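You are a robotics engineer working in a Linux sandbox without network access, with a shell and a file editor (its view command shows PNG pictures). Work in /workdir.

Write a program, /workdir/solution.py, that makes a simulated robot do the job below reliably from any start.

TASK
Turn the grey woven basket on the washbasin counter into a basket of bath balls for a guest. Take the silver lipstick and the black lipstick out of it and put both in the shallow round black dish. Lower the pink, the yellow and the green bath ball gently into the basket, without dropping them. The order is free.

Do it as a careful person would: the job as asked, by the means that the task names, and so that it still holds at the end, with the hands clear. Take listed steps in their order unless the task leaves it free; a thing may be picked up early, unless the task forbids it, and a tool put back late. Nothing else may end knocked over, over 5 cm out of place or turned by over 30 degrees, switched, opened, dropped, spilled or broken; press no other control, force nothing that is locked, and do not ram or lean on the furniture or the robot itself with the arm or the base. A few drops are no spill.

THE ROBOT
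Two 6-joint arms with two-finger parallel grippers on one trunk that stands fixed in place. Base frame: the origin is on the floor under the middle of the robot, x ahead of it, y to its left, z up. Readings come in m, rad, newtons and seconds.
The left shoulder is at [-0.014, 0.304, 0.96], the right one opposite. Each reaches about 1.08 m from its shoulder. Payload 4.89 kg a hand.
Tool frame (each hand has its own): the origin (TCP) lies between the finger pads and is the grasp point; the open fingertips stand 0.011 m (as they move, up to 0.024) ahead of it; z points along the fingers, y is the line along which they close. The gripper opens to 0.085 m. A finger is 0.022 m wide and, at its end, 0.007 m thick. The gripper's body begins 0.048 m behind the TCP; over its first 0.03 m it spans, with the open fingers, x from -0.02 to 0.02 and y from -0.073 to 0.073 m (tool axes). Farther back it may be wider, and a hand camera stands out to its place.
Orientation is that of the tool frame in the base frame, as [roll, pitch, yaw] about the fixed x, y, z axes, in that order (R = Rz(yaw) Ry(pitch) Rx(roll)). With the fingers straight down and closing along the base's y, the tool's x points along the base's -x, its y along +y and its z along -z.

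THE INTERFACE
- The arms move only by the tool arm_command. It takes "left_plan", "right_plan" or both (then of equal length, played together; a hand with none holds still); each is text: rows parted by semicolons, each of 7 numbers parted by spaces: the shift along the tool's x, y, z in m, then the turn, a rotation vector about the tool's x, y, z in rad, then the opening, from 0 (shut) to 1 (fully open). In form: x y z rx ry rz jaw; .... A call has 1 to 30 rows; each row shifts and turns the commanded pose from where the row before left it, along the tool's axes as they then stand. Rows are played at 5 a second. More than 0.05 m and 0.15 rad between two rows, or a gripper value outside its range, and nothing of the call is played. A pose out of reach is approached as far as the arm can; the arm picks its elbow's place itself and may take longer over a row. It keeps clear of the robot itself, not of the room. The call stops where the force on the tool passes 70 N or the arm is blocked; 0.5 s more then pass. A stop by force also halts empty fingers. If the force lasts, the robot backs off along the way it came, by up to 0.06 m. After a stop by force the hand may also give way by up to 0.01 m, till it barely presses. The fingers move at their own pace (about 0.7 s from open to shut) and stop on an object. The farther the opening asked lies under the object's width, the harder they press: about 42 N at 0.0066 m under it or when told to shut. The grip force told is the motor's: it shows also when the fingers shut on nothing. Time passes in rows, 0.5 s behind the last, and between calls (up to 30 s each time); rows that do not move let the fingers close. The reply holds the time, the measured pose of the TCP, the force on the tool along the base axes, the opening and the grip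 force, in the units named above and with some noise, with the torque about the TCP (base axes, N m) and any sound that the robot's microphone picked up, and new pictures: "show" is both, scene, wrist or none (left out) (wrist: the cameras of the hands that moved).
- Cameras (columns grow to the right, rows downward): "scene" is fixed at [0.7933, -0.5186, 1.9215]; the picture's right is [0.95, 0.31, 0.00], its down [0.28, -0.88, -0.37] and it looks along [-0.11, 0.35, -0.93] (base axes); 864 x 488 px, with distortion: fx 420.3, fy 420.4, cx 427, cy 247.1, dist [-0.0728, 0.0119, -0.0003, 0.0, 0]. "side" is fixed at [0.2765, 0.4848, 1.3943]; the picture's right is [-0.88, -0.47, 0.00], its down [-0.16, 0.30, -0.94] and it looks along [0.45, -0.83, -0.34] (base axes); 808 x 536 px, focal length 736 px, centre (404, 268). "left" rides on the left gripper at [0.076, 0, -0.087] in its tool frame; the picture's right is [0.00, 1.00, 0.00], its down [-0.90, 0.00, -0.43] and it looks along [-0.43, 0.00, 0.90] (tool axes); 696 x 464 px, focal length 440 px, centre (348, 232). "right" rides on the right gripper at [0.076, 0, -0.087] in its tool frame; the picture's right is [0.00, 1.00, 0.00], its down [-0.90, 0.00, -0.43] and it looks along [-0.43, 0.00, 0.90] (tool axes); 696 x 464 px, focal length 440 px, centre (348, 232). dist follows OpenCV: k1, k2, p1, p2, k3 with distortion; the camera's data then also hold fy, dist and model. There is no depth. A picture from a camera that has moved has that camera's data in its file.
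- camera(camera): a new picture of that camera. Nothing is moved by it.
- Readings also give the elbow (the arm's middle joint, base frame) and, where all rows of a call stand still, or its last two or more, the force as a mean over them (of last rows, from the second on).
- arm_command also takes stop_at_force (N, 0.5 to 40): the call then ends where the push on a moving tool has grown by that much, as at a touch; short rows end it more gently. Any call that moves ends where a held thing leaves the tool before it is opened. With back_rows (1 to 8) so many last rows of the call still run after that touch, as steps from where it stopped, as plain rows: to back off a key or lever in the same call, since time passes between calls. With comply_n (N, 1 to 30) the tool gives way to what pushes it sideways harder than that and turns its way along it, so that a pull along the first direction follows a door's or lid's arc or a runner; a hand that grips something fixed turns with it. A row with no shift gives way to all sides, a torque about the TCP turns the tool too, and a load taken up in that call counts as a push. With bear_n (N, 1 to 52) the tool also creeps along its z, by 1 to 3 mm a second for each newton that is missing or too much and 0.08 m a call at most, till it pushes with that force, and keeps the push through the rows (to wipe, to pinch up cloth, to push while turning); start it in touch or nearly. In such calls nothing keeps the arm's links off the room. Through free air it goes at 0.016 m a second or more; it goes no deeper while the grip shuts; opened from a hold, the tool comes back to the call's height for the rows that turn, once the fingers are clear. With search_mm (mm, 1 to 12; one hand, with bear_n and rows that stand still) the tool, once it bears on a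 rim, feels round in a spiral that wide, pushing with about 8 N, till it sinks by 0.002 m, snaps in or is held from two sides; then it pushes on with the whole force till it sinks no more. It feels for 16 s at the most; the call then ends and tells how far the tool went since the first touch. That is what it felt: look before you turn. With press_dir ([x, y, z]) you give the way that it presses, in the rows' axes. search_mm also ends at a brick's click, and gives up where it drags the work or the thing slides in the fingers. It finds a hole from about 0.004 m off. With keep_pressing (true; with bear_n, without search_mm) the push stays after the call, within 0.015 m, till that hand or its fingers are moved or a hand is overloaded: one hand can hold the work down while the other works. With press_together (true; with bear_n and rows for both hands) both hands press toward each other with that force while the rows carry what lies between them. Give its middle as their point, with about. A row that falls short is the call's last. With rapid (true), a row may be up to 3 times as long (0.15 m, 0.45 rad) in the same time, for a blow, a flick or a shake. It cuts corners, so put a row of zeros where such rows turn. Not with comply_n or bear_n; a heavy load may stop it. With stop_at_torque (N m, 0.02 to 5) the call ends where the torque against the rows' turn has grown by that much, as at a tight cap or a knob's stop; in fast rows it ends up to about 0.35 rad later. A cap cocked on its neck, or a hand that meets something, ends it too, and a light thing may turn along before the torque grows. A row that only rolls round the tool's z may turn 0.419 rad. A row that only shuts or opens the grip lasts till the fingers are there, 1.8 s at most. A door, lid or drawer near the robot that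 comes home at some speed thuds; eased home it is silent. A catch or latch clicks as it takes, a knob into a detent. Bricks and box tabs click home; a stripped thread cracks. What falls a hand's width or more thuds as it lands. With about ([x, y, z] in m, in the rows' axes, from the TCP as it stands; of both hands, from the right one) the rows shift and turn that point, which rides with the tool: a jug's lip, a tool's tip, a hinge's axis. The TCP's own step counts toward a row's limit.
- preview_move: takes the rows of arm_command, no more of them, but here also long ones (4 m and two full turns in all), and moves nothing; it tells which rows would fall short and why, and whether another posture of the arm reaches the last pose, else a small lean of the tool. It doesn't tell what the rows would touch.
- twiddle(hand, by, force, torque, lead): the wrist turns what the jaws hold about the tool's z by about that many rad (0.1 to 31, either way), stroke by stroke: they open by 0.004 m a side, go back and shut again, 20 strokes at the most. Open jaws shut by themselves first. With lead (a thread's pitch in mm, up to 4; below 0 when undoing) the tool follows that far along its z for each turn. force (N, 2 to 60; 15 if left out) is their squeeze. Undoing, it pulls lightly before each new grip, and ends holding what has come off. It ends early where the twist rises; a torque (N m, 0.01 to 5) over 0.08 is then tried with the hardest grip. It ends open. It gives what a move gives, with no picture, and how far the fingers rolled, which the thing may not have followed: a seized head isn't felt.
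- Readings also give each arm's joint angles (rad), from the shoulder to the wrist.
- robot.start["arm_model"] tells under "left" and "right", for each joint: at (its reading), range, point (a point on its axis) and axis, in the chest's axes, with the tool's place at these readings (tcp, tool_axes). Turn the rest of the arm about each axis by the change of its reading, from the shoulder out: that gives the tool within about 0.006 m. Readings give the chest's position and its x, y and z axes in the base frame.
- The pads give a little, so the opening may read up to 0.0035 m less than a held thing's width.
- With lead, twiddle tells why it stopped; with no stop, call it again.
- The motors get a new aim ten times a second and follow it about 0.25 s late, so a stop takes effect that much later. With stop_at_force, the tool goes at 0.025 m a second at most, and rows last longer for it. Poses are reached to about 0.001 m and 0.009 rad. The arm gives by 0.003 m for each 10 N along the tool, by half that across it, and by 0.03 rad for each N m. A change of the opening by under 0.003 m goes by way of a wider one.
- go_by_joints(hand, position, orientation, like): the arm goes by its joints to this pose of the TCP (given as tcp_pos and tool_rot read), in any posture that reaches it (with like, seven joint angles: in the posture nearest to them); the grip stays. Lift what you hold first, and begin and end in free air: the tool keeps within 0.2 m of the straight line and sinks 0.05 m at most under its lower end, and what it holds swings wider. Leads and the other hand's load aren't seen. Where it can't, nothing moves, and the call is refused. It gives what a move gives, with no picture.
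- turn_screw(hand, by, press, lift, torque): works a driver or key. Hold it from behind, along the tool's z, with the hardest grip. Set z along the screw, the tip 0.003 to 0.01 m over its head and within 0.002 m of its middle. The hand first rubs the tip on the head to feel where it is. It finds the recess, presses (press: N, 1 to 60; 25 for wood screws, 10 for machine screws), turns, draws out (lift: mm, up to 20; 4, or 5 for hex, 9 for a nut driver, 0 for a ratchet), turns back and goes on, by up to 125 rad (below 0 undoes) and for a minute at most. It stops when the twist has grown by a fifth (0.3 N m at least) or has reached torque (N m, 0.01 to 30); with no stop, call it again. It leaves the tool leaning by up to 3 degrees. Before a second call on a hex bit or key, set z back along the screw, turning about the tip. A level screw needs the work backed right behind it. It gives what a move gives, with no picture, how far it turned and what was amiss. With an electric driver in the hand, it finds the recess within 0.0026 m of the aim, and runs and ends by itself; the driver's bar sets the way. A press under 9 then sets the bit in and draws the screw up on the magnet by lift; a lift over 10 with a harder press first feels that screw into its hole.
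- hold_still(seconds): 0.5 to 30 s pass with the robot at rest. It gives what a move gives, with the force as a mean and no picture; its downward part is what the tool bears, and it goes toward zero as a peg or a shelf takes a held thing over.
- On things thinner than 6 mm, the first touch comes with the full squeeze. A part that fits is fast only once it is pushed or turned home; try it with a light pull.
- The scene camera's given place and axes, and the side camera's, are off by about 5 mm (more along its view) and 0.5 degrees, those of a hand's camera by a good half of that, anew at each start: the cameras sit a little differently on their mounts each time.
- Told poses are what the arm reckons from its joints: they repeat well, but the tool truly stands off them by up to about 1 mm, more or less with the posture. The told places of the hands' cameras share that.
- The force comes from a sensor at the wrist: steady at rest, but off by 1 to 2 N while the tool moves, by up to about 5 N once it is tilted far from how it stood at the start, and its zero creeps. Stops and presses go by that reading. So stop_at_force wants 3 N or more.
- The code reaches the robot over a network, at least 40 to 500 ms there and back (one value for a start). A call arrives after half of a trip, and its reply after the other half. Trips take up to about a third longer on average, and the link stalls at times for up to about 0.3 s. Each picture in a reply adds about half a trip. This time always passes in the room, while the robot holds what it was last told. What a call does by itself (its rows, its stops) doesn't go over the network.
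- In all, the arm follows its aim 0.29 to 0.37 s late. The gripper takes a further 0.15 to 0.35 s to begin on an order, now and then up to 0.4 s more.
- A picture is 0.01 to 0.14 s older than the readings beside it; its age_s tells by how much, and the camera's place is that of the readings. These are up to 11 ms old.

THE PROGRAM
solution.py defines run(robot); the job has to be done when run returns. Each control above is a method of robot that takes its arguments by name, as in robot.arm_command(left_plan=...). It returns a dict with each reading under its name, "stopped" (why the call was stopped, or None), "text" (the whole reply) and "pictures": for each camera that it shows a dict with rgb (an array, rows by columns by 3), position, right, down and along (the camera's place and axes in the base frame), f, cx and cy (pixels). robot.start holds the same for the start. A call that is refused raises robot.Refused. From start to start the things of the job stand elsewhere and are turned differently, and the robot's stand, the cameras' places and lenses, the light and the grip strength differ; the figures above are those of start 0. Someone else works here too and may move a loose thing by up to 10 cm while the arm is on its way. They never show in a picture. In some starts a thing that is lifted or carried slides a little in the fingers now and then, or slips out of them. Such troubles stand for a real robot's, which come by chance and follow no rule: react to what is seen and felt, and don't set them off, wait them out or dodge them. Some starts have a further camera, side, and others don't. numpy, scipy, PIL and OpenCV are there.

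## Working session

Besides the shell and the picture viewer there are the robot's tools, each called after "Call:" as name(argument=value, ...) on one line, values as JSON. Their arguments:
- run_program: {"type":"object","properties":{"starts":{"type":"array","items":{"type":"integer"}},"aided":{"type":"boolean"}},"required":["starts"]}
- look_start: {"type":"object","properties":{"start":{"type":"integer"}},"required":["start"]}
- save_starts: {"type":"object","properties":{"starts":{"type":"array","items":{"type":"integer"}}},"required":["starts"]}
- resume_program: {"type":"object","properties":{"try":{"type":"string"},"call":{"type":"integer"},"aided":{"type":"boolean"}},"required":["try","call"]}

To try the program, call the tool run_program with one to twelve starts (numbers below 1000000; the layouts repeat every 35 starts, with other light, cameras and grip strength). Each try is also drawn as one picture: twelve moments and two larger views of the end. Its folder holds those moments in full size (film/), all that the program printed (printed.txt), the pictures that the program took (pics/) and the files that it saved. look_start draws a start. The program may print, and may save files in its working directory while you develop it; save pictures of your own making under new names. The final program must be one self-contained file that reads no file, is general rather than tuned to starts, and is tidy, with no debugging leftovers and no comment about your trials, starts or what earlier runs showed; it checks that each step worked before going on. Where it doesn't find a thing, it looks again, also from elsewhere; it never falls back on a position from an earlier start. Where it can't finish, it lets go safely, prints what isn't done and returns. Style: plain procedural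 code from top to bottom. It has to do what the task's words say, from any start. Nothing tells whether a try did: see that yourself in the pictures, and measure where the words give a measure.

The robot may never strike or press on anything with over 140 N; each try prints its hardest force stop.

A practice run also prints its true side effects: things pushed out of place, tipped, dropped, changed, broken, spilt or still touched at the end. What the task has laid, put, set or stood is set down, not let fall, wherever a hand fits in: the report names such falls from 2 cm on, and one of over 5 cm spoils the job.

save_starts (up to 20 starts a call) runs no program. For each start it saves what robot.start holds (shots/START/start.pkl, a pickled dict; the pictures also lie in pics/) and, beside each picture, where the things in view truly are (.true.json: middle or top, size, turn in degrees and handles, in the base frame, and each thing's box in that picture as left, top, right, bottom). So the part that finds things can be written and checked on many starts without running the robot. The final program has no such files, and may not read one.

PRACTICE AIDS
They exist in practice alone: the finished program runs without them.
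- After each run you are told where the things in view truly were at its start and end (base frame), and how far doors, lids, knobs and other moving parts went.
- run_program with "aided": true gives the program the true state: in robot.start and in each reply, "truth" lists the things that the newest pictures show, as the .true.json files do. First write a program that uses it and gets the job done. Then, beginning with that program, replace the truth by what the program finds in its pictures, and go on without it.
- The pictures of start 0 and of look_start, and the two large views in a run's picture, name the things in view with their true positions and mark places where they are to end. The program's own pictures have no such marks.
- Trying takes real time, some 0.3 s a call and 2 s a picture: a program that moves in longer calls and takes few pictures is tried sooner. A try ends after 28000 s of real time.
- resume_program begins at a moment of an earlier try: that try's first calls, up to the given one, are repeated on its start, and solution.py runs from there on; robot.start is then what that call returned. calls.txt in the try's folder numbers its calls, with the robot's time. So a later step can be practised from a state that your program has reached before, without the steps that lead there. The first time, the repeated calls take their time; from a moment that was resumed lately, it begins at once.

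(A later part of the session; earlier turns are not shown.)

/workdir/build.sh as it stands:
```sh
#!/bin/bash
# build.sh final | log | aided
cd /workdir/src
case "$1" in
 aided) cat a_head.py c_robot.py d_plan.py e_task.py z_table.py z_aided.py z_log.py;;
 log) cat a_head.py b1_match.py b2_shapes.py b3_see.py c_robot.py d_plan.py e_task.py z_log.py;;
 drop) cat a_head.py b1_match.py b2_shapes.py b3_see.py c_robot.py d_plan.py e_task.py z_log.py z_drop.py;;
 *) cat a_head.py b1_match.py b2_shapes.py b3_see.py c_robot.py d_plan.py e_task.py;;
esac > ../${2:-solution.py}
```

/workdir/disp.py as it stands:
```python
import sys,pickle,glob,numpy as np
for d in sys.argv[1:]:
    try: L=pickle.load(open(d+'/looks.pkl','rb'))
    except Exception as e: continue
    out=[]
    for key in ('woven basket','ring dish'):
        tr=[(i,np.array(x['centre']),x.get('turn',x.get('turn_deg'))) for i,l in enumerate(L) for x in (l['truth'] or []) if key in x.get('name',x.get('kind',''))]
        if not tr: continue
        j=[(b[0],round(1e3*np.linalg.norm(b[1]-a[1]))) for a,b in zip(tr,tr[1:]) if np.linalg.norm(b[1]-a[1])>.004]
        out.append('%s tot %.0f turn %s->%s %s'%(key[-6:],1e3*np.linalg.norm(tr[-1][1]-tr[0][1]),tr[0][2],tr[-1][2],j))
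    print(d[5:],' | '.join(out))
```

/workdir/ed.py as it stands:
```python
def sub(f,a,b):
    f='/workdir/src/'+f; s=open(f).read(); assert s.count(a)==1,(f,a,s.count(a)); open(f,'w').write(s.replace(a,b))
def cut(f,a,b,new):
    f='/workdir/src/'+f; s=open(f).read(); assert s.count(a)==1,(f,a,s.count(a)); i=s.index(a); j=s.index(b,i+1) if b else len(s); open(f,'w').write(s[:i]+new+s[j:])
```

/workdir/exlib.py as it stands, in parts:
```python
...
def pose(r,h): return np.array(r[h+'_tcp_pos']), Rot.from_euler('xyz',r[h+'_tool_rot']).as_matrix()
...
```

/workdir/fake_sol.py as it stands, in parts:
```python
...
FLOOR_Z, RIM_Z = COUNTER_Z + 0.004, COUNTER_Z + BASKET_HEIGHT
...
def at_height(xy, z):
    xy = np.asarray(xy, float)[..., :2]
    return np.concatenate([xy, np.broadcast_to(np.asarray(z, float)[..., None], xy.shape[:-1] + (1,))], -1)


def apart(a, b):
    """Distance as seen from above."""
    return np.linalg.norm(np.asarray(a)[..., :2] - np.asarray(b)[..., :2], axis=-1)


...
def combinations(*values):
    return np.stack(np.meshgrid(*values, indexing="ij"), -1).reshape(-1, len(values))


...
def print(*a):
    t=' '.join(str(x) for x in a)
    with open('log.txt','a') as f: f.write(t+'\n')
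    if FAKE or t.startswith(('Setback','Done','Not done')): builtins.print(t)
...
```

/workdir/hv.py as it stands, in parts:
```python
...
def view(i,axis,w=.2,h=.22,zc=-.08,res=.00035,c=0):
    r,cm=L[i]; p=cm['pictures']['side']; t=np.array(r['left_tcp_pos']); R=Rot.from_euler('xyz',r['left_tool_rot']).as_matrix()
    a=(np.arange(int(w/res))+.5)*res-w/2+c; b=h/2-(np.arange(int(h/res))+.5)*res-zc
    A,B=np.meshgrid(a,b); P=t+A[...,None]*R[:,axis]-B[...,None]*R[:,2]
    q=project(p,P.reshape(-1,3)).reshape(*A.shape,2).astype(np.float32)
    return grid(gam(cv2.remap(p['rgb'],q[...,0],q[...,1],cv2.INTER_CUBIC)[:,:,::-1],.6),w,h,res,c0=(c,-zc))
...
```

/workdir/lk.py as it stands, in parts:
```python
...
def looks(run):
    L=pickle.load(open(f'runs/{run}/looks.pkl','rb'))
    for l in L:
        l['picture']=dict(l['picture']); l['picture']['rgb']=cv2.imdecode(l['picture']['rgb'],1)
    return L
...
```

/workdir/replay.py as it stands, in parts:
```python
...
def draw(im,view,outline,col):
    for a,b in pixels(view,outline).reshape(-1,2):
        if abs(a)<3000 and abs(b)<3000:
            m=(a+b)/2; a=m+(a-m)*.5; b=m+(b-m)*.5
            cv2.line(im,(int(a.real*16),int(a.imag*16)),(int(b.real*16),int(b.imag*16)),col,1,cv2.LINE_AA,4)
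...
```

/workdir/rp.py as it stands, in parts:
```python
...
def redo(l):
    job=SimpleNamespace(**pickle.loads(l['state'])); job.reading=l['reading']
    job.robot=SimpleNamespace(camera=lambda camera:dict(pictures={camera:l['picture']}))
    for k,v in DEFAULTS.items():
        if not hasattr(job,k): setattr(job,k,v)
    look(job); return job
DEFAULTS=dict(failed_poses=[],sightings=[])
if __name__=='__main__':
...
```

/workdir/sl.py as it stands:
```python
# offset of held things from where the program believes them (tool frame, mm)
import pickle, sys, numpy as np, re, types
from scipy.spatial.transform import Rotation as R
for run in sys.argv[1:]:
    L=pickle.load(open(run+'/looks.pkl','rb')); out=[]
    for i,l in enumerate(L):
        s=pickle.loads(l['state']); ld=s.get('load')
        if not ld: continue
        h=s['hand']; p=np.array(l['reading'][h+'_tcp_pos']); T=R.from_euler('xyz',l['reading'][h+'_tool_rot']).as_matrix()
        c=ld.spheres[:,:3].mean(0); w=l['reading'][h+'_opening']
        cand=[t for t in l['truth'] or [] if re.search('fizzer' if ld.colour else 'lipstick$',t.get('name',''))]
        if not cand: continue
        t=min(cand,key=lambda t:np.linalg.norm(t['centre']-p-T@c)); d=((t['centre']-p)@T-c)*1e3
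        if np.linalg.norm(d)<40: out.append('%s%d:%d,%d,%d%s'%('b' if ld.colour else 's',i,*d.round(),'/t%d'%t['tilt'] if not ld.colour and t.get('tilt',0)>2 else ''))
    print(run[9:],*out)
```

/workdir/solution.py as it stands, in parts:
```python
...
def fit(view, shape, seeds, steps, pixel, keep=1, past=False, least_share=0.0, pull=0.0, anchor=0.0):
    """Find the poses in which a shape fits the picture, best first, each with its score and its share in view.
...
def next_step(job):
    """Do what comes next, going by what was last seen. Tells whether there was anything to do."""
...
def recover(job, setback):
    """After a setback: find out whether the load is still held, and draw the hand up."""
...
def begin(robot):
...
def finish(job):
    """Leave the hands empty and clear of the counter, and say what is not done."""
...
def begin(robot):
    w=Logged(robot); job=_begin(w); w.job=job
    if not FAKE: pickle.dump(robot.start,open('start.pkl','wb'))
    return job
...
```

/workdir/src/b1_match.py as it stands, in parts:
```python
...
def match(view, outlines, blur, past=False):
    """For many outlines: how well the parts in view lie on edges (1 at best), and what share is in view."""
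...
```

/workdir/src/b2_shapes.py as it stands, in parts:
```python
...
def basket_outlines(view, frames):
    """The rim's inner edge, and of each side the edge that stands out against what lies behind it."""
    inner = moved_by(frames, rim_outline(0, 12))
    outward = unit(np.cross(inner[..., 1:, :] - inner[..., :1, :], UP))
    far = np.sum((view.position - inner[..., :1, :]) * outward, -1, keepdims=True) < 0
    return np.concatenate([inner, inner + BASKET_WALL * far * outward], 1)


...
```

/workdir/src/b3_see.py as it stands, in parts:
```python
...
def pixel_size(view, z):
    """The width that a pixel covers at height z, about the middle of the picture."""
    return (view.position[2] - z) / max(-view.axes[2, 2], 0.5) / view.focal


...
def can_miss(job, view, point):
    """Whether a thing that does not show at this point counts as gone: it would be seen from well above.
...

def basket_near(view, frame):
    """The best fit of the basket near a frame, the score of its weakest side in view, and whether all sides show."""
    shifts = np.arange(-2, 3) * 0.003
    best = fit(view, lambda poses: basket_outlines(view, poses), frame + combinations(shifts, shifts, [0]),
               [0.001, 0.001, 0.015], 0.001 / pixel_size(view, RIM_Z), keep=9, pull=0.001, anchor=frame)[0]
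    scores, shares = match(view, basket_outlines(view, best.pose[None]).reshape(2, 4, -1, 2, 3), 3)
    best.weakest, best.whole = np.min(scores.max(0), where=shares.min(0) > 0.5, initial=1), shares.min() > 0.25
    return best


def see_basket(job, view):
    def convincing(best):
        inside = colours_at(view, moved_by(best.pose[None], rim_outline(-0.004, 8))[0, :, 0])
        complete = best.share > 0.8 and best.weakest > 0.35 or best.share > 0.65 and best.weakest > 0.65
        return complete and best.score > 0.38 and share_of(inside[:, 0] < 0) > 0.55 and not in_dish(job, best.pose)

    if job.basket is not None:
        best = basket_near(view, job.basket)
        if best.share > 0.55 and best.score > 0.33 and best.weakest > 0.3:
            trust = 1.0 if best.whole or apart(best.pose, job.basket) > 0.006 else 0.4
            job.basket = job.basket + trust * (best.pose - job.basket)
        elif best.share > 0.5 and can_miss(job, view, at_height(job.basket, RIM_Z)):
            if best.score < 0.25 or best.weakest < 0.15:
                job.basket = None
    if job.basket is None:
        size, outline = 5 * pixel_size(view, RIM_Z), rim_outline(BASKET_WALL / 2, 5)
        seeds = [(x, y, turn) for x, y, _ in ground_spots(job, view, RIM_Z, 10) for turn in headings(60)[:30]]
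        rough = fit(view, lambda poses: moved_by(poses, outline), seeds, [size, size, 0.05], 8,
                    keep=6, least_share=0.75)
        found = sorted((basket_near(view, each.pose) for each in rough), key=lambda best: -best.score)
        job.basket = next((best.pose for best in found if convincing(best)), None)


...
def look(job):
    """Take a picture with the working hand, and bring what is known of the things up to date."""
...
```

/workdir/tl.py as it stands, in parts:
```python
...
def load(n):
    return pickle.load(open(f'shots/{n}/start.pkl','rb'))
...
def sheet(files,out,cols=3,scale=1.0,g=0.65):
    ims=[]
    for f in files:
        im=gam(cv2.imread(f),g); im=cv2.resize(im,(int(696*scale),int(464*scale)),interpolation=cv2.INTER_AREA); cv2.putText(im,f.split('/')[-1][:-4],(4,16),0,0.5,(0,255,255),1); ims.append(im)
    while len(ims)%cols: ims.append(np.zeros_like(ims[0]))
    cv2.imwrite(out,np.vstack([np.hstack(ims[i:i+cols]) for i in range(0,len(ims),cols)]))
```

```bash
cd /workdir; python disp.py runs/021_*| sed 's/turn None->None//g'; for s in 60 92; do echo == $s; grep -n -B7 Setback runs/021_start$s/log.txt | cut -c1-170; done; grep -n -B4 -A14 Setback runs/021_start88/log.txt | cut -c1-150
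```

```text
021_start60 basket tot 2  [] | g dish tot 0  []
021_start66 basket tot 4  [(21, 4)] | g dish tot 0  []
021_start85 basket tot 3  [] | g dish tot 0  []
021_start86 basket tot 0  [] | g dish tot 44  [(2, 44)]
021_start88 basket tot 6  [(25, 6)] | g dish tot 0  []
021_start89 basket tot 2  [] | g dish tot 0  []
021_start90 basket tot 2  [] | g dish tot 0  []
021_start91 basket tot 4  [] | g dish tot 0  []
021_start92 basket tot 13  [(19, 12)] | g dish tot 0  []
021_start93 basket tot 3  [] | g dish tot 0  []
021_start94 basket tot 1  [] | g dish tot 0  []
== 60
77-    plan_ball right [ 0.6661 -0.2629  0.8892] lean 0 cost 0.03   0.7s
78-#49 t103.5 cpu16 arm r [0.6667, -0.262, 0.9835] [-180.0, -0.0, 105.0] F [0.6, 0.1, -0.1] w 0.0699 
79-#50 t108.3 cpu16 arm r [0.6666, -0.2622, 0.894] [-180.0, -0.0, 105.0] F [0.3, -0.1, 0.2] w 0.0699 
80-#51 t109.9 cpu16 arm r [0.6657, -0.2627, 0.8897] [-180.0, -0.0, 105.0] F [0.6, 0.2, 0.0] w 0.0699 
81-#52 t112.2 cpu16 arm r [0.6656, -0.2625, 0.8896] [-180.0, -0.0, 105.0] F [0.0, 0.0, 0.0] w 0.0 
82-#53 t114.4 cpu16 arm r [0.6656, -0.2625, 0.8896] [-180.0, -0.0, 105.0] F [-0.1, 0.2, -0.3] w 0.0699 
83-== recover 
84:Setback: the grip missed
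== 92
10-== pick_up plan_stick
11-    plan_stick right [ 0.7912 -0.3674  0.9276] lean 18 cost 1.82   1.7s
12-#6 t21.6 cpu7 arm r [0.8742, -0.4391, 1.0481] [180.0, -15.0, -75.0] F [-1.5, -0.9, 1.0] w 0.0344 
13-#7 t27.1 cpu7 arm r [0.7919, -0.3673, 0.9827] [180.0, 18.0, 142.0] F [-1.1, -1.4, 0.6] w 0.0344 
14-#8 camera right
15-    saw[3] s 1 di 3 s 1 b 3 b 3 b 3 s 1 s 1 posts 2 MISSING ['basket']  1.0s
16-== recover 
17:Setback: the things are not where they were
--
23-    freedom 450  0s
24-== pick_up plan_stick
25-    plan_stick right [ 0.7895 -0.3665  0.9276] lean 18 cost 1.44   1.8s
26-#12 t39.7 cpu11 arm r [0.7896, -0.3667, 0.9835] [-180.0, 18.0, 120.0] F [-1.7, -1.3, 0.9] w 0.0344 
27-#13 camera right
28-    saw[5] s 1 di 3 s 2 b 4 b 3 b 3 s 1 s 2 posts 2 MISSING ['basket']  1.0s
29-== recover 
30:Setback: the things are not where they were
--
167-    plan_ball right [ 0.6654 -0.1951  0.8881] lean 20 cost 0.14   0.5s
168-#100 t239.8 cpu34 arm r [0.6659, -0.1955, 0.9834] [164.0, 12.0, 117.0] F [-1.1, -1.0, 0.6] w 0.0699 
169-#101 t244.6 cpu34 arm r [0.6657, -0.1947, 0.8924] [164.0, 12.0, 117.0] F [-1.7, -0.7, 0.6] w 0.0699 
170-#102 t246.2 cpu35 arm r [0.6656, -0.1945, 0.888] [164.0, 12.0, 117.0] F [-1.5, -1.0, 0.6] w 0.0699 
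171-#103 t248.4 cpu35 arm r [0.6656, -0.1946, 0.888] [164.0, 12.0, 117.0] F [-1.4, -1.1, 0.5] w 0.0 
172-#104 t250.6 cpu35 arm r [0.6656, -0.1946, 0.888] [164.0, 12.0, 117.0] F [-1.3, -1.2, 0.4] w 0.0699 
173-== recover 
174:Setback: the grip missed
186-#118 t239.6 cpu28 arm r [0.835, -0.3152, 0.9487] [174.0, 12.0, 151.0] F [-0.1, -0.6, -0.7] w 0.05 
187-#119 t241.4 cpu28 arm r [0.8395, -0.3186, 0.9255] [174.0, 12.0, 151.0] F [-0.4, -0.3, -0.6] w 0.05 
188-#120 t243.5 cpu28 arm r [0.8393, -0.3182, 0.9169] [174.0, 12.0, 151.0] F [0.0, -0.8, -0.4] w 0.05 ['stopped in row 7 (right hand): the force on th
189-== recover 
190:Setback: the ball could not be lowered nearer than 24 mm to the basket's floor
191-#121 t245.1 cpu28 hold r [0.8394, -0.3183, 0.9172] [174.0, 12.0, 151.0] F [0.2, -0.8, -0.2] w 0.05 
192-#122 t246.7 cpu28 arm r [0.8393, -0.3184, 0.9468] [174.0, 12.0, 151.0] F [-0.3, -0.9, -1.6] w 0.05 
193-#123 t248.1 cpu28 arm r [0.8395, -0.3183, 1.003] [174.0, 12.0, 151.0] F [-0.4, -0.4, -0.2] w 0.05 
194-== survey
195-#124 t251.3 cpu28 arm r [0.8121, -0.3345, 1.1848] [180.0, -15.0, 75.0] F [-0.8, -0.4, -2.1] w 0.05 
196-#125 camera right
197-    saw[23] s 1 di 3 s 1 bk 1 b 2 b 1 s 1 s 1 posts 2   0.3s
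198-== put_ball
199-    basket_place right [ 0.8431 -0.3165  0.9065] lean 12 cost 6.56 lift 13.8  0.2s
200-#126 t254.7 cpu29 arm r [0.8397, -0.3133, 1.0033] [168.0, -0.0, 129.0] F [-0.4, -0.4, -0.5] w 0.05 
201-#127 camera right
202-    saw[24] s 1 di 3 s 1 bk 1 b 1 b 0 s 1 s 1 posts 2   0.3s
203-    basket_place right [ 0.843  -0.3167  0.9065] lean 12 cost 6.09 lift 13.8  0.2s
204-#128 t256.4 cpu29 arm r [0.8397, -0.3133, 1.0034] [168.0, -0.0, 129.0] F [-0.3, -0.1, -0.8] w 0.05 
```

```bash
cd /workdir; cat > t_v.py <<'E'
import sys
sys.argv=sys.argv[:1]
exec(open('rp.py').read().split("if __name__")[0])
np.set_printoptions(precision=2)
DEFAULTS['stations']=[]
ims=[]
_sb=see_basket
def see_basket(job,view):
    b=basket_near(view,job.basket); s,sh=match(view, basket_outlines(view, b.pose[None]).reshape(2, 4, -1, 2, 3), 3)
    print(b.pose*[1e3,1e3,1],job.basket*[1e3,1e3,1],'score %.2f share %.2f'%(b.score,b.share),s.tolist(),sh[0])
    im=np.ascontiguousarray(RGB.copy()); im=(255*(im/255)**.6).astype(np.uint8)
    draw(im,view,basket_outlines(view,b.pose[None]),(255,0,0)); ims.append(im); _sb(job,view)
for run,i in (('018_start52',7),('021_start92',3),('021_start92',5)):
    l=lk.looks(run)[i]; RGB=l['picture']['rgb']; print(run,i,[t['centre'] for t in l['truth'] if 'basket' in t['name']]); redo(l)
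lk.sheet(ims,'v/p.png',2)
E
python t_v.py
```

```text
018_start52 7 [[0.825, -0.348, 0.894]]
[ 828.09 -344.41    0.74] [ 824.96 -348.41    0.74] score 0.46 share 0.71 [[0.8019488008898498, 0.07788191653269216, 0.0798148042680942, 0.7304861308332011], [0.8019488008898498, 0.14654585273454132, 0.5555032133434139, 0.7367561585653408]] [0.71 0.87 0.43 0.88]
021_start92 3 [[0.785, -0.346, 0.894]]
[ 784.5  -345.61    0.78] [ 782.63 -344.36    0.79] score 0.42 share 0.86 [[0.8014641975391753, 0.14086115870996288, 0.07774107854816407, 0.2990097229058187], [0.8014641975391753, 0.11454915241552356, 0.47582886800335167, 0.564237879842242]] [0.91 1.   0.59 1.  ]
021_start92 5 [[0.785, -0.346, 0.894]]
[ 783.21 -346.85    0.78] [ 783.21 -344.72    0.79] score 0.41 share 0.74 [[0.7324036673417988, 0.5526675741015709, 0.057261333067533976, 0.033604914835599756], [0.7324036673417988, 0.9041781547632468, 0.4476972809227589, 0.10781801877559126]] [0.62 0.94 0.68 0.87]
```

View /workdir/v/p.png

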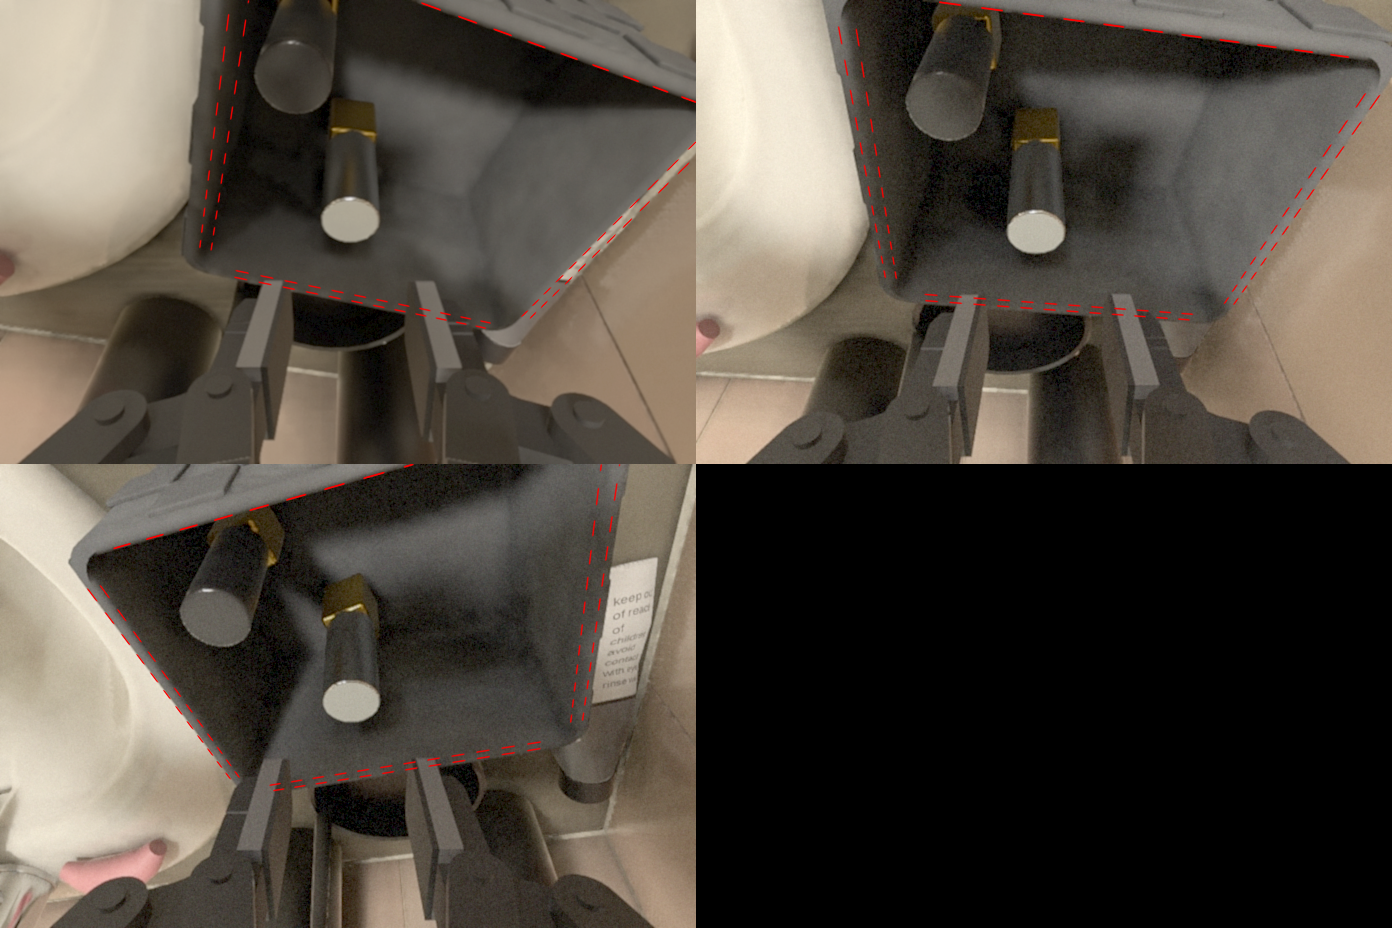

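```bash
cd /workdir; cat > t_v2.py <<'E'
import sys
sys.argv=sys.argv[:1]
exec(open('rp.py').read().split("if __name__")[0])
DEFAULTS['stations']=[]
rng=np.random.default_rng(0); R=[]
class Stop(Exception): pass
def loose(view,pose,d):
    near=pose+combinations([-d,0,d],[-d,0,d],[0])
    s,sh=match(view, basket_outlines(view, near).reshape(-1,4,12,2,3), 3)
    return np.min(s.max(0), where=sh.min(0) > 0.5, initial=1)
def see_basket(job,view):
    if job.basket is not None and apart(job.basket,TRUE)<.006:
        job.surveying=True
        for k in range(4):
            a=rng.uniform(0,6.3) if k==1 else job.basket[2]+rng.integers(4)*np.pi/2+rng.normal(0,.1); f=job.basket+(k>0)*rng.uniform(.02,.07)*np.array([np.cos(a),np.sin(a),0])
            b=basket_near(view,f)
            if b.share>.5 and can_miss(job,view,at_height(f,RIM_Z)): R.append((k>0,b.score,b.share,b.weakest,loose(view,b.pose,.0015),loose(view,b.pose,.0025),view.position[2]-RIM_Z))
    raise Stop
for d in sorted(glob.glob('runs/0[12][148]_*'))[3:]:
    if not os.path.exists(d+'/looks.pkl'): continue
    for l in lk.looks(os.path.basename(d))[1:]:
        t=[t for t in l['truth'] or [] if 'basket' in t['name']]
        if not t or l['camera'] not in('left','right'): continue
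        TRUE=np.array(t[0]['centre'])
        if l['picture']['position'][2]>1.12 and rng.random()<.75: continue
        try: redo(l)
        except Stop: pass
R=np.array(R); np.save('/tmp/R.npy',R); print(len(R))
E
time python t_v2.py; python - <<'E'
import numpy as np
R=np.load('/tmp/R.npy'); m=R[:,0]>0
ok=(R[:,2]>.55)&(R[:,1]>.33)&(R[:,3]>.3)
print('unmoved',(~m).sum(),'moved',m.sum(),'accepted moved',(ok&m).sum())
for name,col in (('now',3),('1.5',4),('2.5',5)):
    for th in (.15,.2,.25,.3,.35):
        drop=~ok&((R[:,1]<.25)|(R[:,col]<th)); print(name,th,'false drops',(drop&~m).sum(),'missed moves',(~drop&m).sum())
E
```

```text
734
unmoved 245 moved 489 accepted moved 9
now 0.15 false drops 3 missed moves 53
now 0.2 false drops 3 missed moves 34
now 0.25 false drops 4 missed moves 28
now 0.3 false drops 5 missed moves 23
now 0.35 false drops 6 missed moves 18
1.5 0.15 false drops 0 missed moves 60
1.5 0.2 false drops 0 missed moves 47
1.5 0.25 false drops 1 missed moves 39
1.5 0.3 false drops 1 missed moves 31
1.5 0.35 false drops 1 missed moves 27
2.5 0.15 false drops 0 missed moves 70
2.5 0.2 false drops 0 missed moves 53
2.5 0.25 false drops 1 missed moves 43
2.5 0.3 false drops 1 missed moves 34
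2.5 0.35 false drops 1 missed moves 30
real	3m38.398s
user	3m32.744s
sys	0m2.955s
```

```bash
cd /workdir; cat > /tmp/e1.py <<'E'
from ed import *
cut('b3_see.py','def basket_near(','def see_basket(','''def weakest_side(view, frame, slack):
    """The score of the basket's weakest side in view, where each may be off by the slack, and whether all show."""
    frames = frame + slack * combinations([-1, 0, 1], [-1, 0, 1], [0])
    scores, shares = match(view, basket_outlines(view, frames).reshape(-1, 4, 12, 2, 3), 3)
    return np.min(scores.max(0), where=shares.min(0) > 0.5, initial=1), shares.min() > 0.25


def basket_near(view, frame):
    """The best fit of the basket near a frame."""
    shifts = np.arange(-2, 3) * 0.003
    best = fit(view, lambda poses: basket_outlines(view, poses), frame + combinations(shifts, shifts, [0]),
               [0.001, 0.001, 0.015], 0.001 / pixel_size(view, RIM_Z), keep=9, pull=0.001, anchor=frame)[0]
    best.weakest, best.whole = weakest_side(view, best.pose, 0.0)
    return best


''')
sub('b3_see.py','if best.score < 0.25 or best.weakest < 0.15:','if best.score < 0.25 or weakest_side(view, best.pose, 0.0015)[0] < 0.32:')
E
PYTHONPATH=. python /tmp/e1.py; sed -i "s/^DEFAULTS=dict(failed_poses=\[\],sightings=\[\])/DEFAULTS=dict(failed_poses=[],sightings=[],stations=[],goal=None)/" rp.py; ./build.sh log; cat >> solution.py <<'E'


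def run(robot):
    L=pickle.load(open('/workdir/runs/018_start60/looks.pkl','rb')); now=robot.start
    robot.start=pickle.load(open('/workdir/runs/018_start60/start.pkl','rb'))
    job=begin(robot); st=pickle.loads(L[30]['state']); st.pop('resting'); vars(job).update(st); job.reading=now
    job.stations=[pickle.loads(L[3]['state'])['basket']]
    look(job)
    for _ in range(10):
        try:
            if not next_step(job): break
        except Setback as setback: recover(job,setback)
    finish(job)
E
```

```text
(no output)
```

Call:
resume_program(try="018_start60", call=146, aided=true)

```text
start 60: the program ran to its end; ended at 367 s after 16 calls; force stops 0; side effects: none; picture: runs/022_start60/film.png
truly, at the start (base frame, m): lipstick middle [0.829, -0.29, 0.887], turned -34.0 degrees; ring dish middle [0.92, -0.437, 0.912], turned -135.0 degrees; lipstick middle [0.82, -0.343, 0.887], turned -34.0 degrees; bath fizzer middle [0.778, -0.141, 0.874], turned -135.0 degrees; woven basket middle [0.804, -0.299, 0.894], turned -44.0 degrees; bath fizzer middle [0.741, -0.204, 0.874], turned -59.0 degrees; bath fizzer middle [0.665, -0.264, 0.874], turned 12.0 degrees; basin tap lever middle [0.707, -0.698, 0.953], turned to -0.0 degrees (shut 0.0, open 25.0); basin tap heat collar middle [0.72, -0.711, 0.936], turned to 0.0 degrees (shut 45.0, open -45.0)
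truly, at the end (base frame, m): lipstick middle [0.911, -0.42, 0.888], turned -134.0 degrees; ring dish middle [0.92, -0.437, 0.912], turned -135.0 degrees; lipstick middle [0.902, -0.446, 0.888], turned -69.0 degrees; bath fizzer middle [0.796, -0.328, 0.878], turned -152.0 degrees; woven basket middle [0.801, -0.299, 0.894], turned -45.0 degrees; bath fizzer middle [0.798, -0.271, 0.878], turned -66.0 degrees; bath fizzer middle [0.843, -0.304, 0.878], turned -84.0 degrees; basin tap lever middle [0.707, -0.698, 0.953], turned to -0.0 degrees (shut 0.0, open 25.0); basin tap heat collar middle [0.72, -0.711, 0.936], turned to 0.0 degrees (shut 45.0, open -45.0)
truly, parts that move: basin tap lever turns from 0 (shut) to 25 (open) degrees: -0 at the start, -0 to -0 on the way, -0 at the end; basin tap heat collar turns from 45 (shut) to -45 (open) degrees: 0 at the start, 0 to 0 on the way, 0 at the end; spray trigger turns from 0 (shut) to 22 (open) degrees: -0 at the start, -0 to -0 on the way, -0 at the end; soap dispenser pump slides from 0 (shut) to 14 (open) mm: -0 at the start, -0 to -0 on the way, -0 at the end
Done: the lipsticks are in the dish, the balls in the basket.
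```

```bash
cd /workdir; python sl.py runs/018_* runs/021_* 2>&1 | tail -22 | cut -c1-200; ./build.sh final; wc -l solution.py; awk 'length>120' solution.py; grep -n "open(\|pickle\|truth\|time\.\|print(" solution.py; python -m pyflakes solution.py 2>&1 | head; python - <<'E'
import re,ast
s=open('/workdir/solution.py').read(); t=ast.parse(s)
names=[n.name for n in t.body if isinstance(n,ast.FunctionDef)]+[x.id for n in t.body if isinstance(n,ast.Assign) for tt in n.targets for x in ast.walk(tt) if isinstance(x,ast.Name)]
print([n for n in names if len(re.findall(r'\b%s\b'%n,s))<2], [n for n in set(names) if names.count(n)>1])
E
```

```text
start52 s10:2,-1,2 s11:2,-1,2 s14:2,-1,2 s15:1,-1,2 b18:1,0,0 b25:0,-2,-2 b28:-1,-2,-1
start60 s5:-1,0,2 s6:0,-1,2 s9:1,-1,2 s10:1,-1,2 b13:-1,0,-2 b14:-1,0,-2 b15:-1,0,-2 b16:-1,0,-1 b17:-1,0,-1 b26:-1,1,-2 b29:-2,-2,0
start61 s4:1,0,2 s5:2,1,2 s8:1,-1,3 s9:1,0,2 b12:1,0,-1 b19:1,1,-1 b20:0,0,-1 b23:0,0,-1
start62 s5:2,0,3 s6:2,0,3 s9:0,-1,3 s10:0,-1,3 b13:0,-1,-1 b20:-1,-2,-1 b23:0,0,-2
start64 s6:0,-1,3 s7:0,0,3 s10:2,1,2 s11:2,1,2 b14:0,0,-1 b21:1,1,1 b24:-1,-2,0
start65 s3:0,0,3 s4:0,0,3 s7:0,0,3 s8:0,0,3 b13:-1,0,-1 b20:-1,2,-1 b21:-1,2,-1 b24:-1,0,-2 b25:-1,-1,-2 b26:0,0,-1
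start66 s4:2,-1,4 s5:1,0,4 s8:0,0,3 s9:0,0,2 s12:0,0,2 s13:1,0,3 b16:-2,0,-2 b23:-1,2,-2 b26:-3,0,0
start67 s4:-4,0,2 s5:-3,-1,1 s8:1,0,2 s9:1,1,3 b12:1,1,-2 b19:2,2,-1 b22:1,0,-1
start69 s6:-1,1,2 s7:-1,0,2 s10:2,0,3 s11:2,0,2 b16:1,1,-1 b23:-1,-2,-1 b26:0,-2,-1 b27:0,-2,-1 b28:0,-2,-1
start60 s5:0,0,3 s6:1,0,3 s9:0,0,3 s10:0,0,3 b15:-1,0,-1 b22:2,1,-1 b25:-1,0,-1
start66 s6:0,0,3 s7:-1,-1,3 s10:0,1,3 s11:0,1,2 s14:-2,-1,1 s15:-2,0,2 b18:0,-1,-2 b25:-1,2,0 b28:-2,-1,1
start85 s4:1,0,3 s5:1,0,2 s8:1,-1,2 s9:1,-1,2 s10:1,0,3 s11:1,0,2 b14:0,0,-1 b21:1,-3,0 b24:0,1,-1
start86 s4:0,1,2 s5:1,1,2 s8:0,-1,3 s9:1,-1,3 b12:-1,-1,-1 b19:-1,1,-1 b22:-1,0,-2
start88 s4:-1,0,3 s5:0,1,3 s8:2,0,2 s9:2,0,2 b12:0,0,-2 b19:-1,-2,-1 b22:1,0,-1 b23:0,0,-1 b24:1,0,0
start89 s7:1,-1,2 s8:1,-1,2 s11:1,0,3 s12:0,0,2 b15:1,0,-2 b22:0,-1,0 b26:1,1,1
start90 s5:1,1,2 s6:1,0,3 s9:-1,1,4 s10:0,1,3 b13:0,1,-1 b20:-2,-1,-1 b23:-3,-1,-1
start91 s6:3,-1,2 s7:3,0,1 s10:2,-2,1 s11:1,0,1 b14:0,0,-1 b21:-2,2,0 b24:0,-1,-2
start92 s8:3,0,1 s9:4,0,2 s12:2,1,2 s13:1,0,2 b16:-1,0,-1 b25:-1,-1,0 b28:-1,1,-1
start93 s6:1,0,3 s7:1,0,2 s10:1,0,3 s11:1,-1,2 b14:0,0,-1 b21:0,2,-1 b24:-2,-1,-1
start94 s3:0,0,3 s4:-1,1,3 s7:0,0,2 s8:0,1,2 b11:-1,0,-1 b18:-1,-2,-1 b21:-1,0,0
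1666 solution.py
1593:    print("Setback:", setback)
1602:        print("Setback:", further)
1645:        print("Not done:", "; ".join(undone))
1647:        print("Done: the lipsticks are in the dish, the balls in the basket.")
1655:        print("Not done: %s, so nothing was moved." % reason)
python3.13: No module named pyflakes
['run'] []
```

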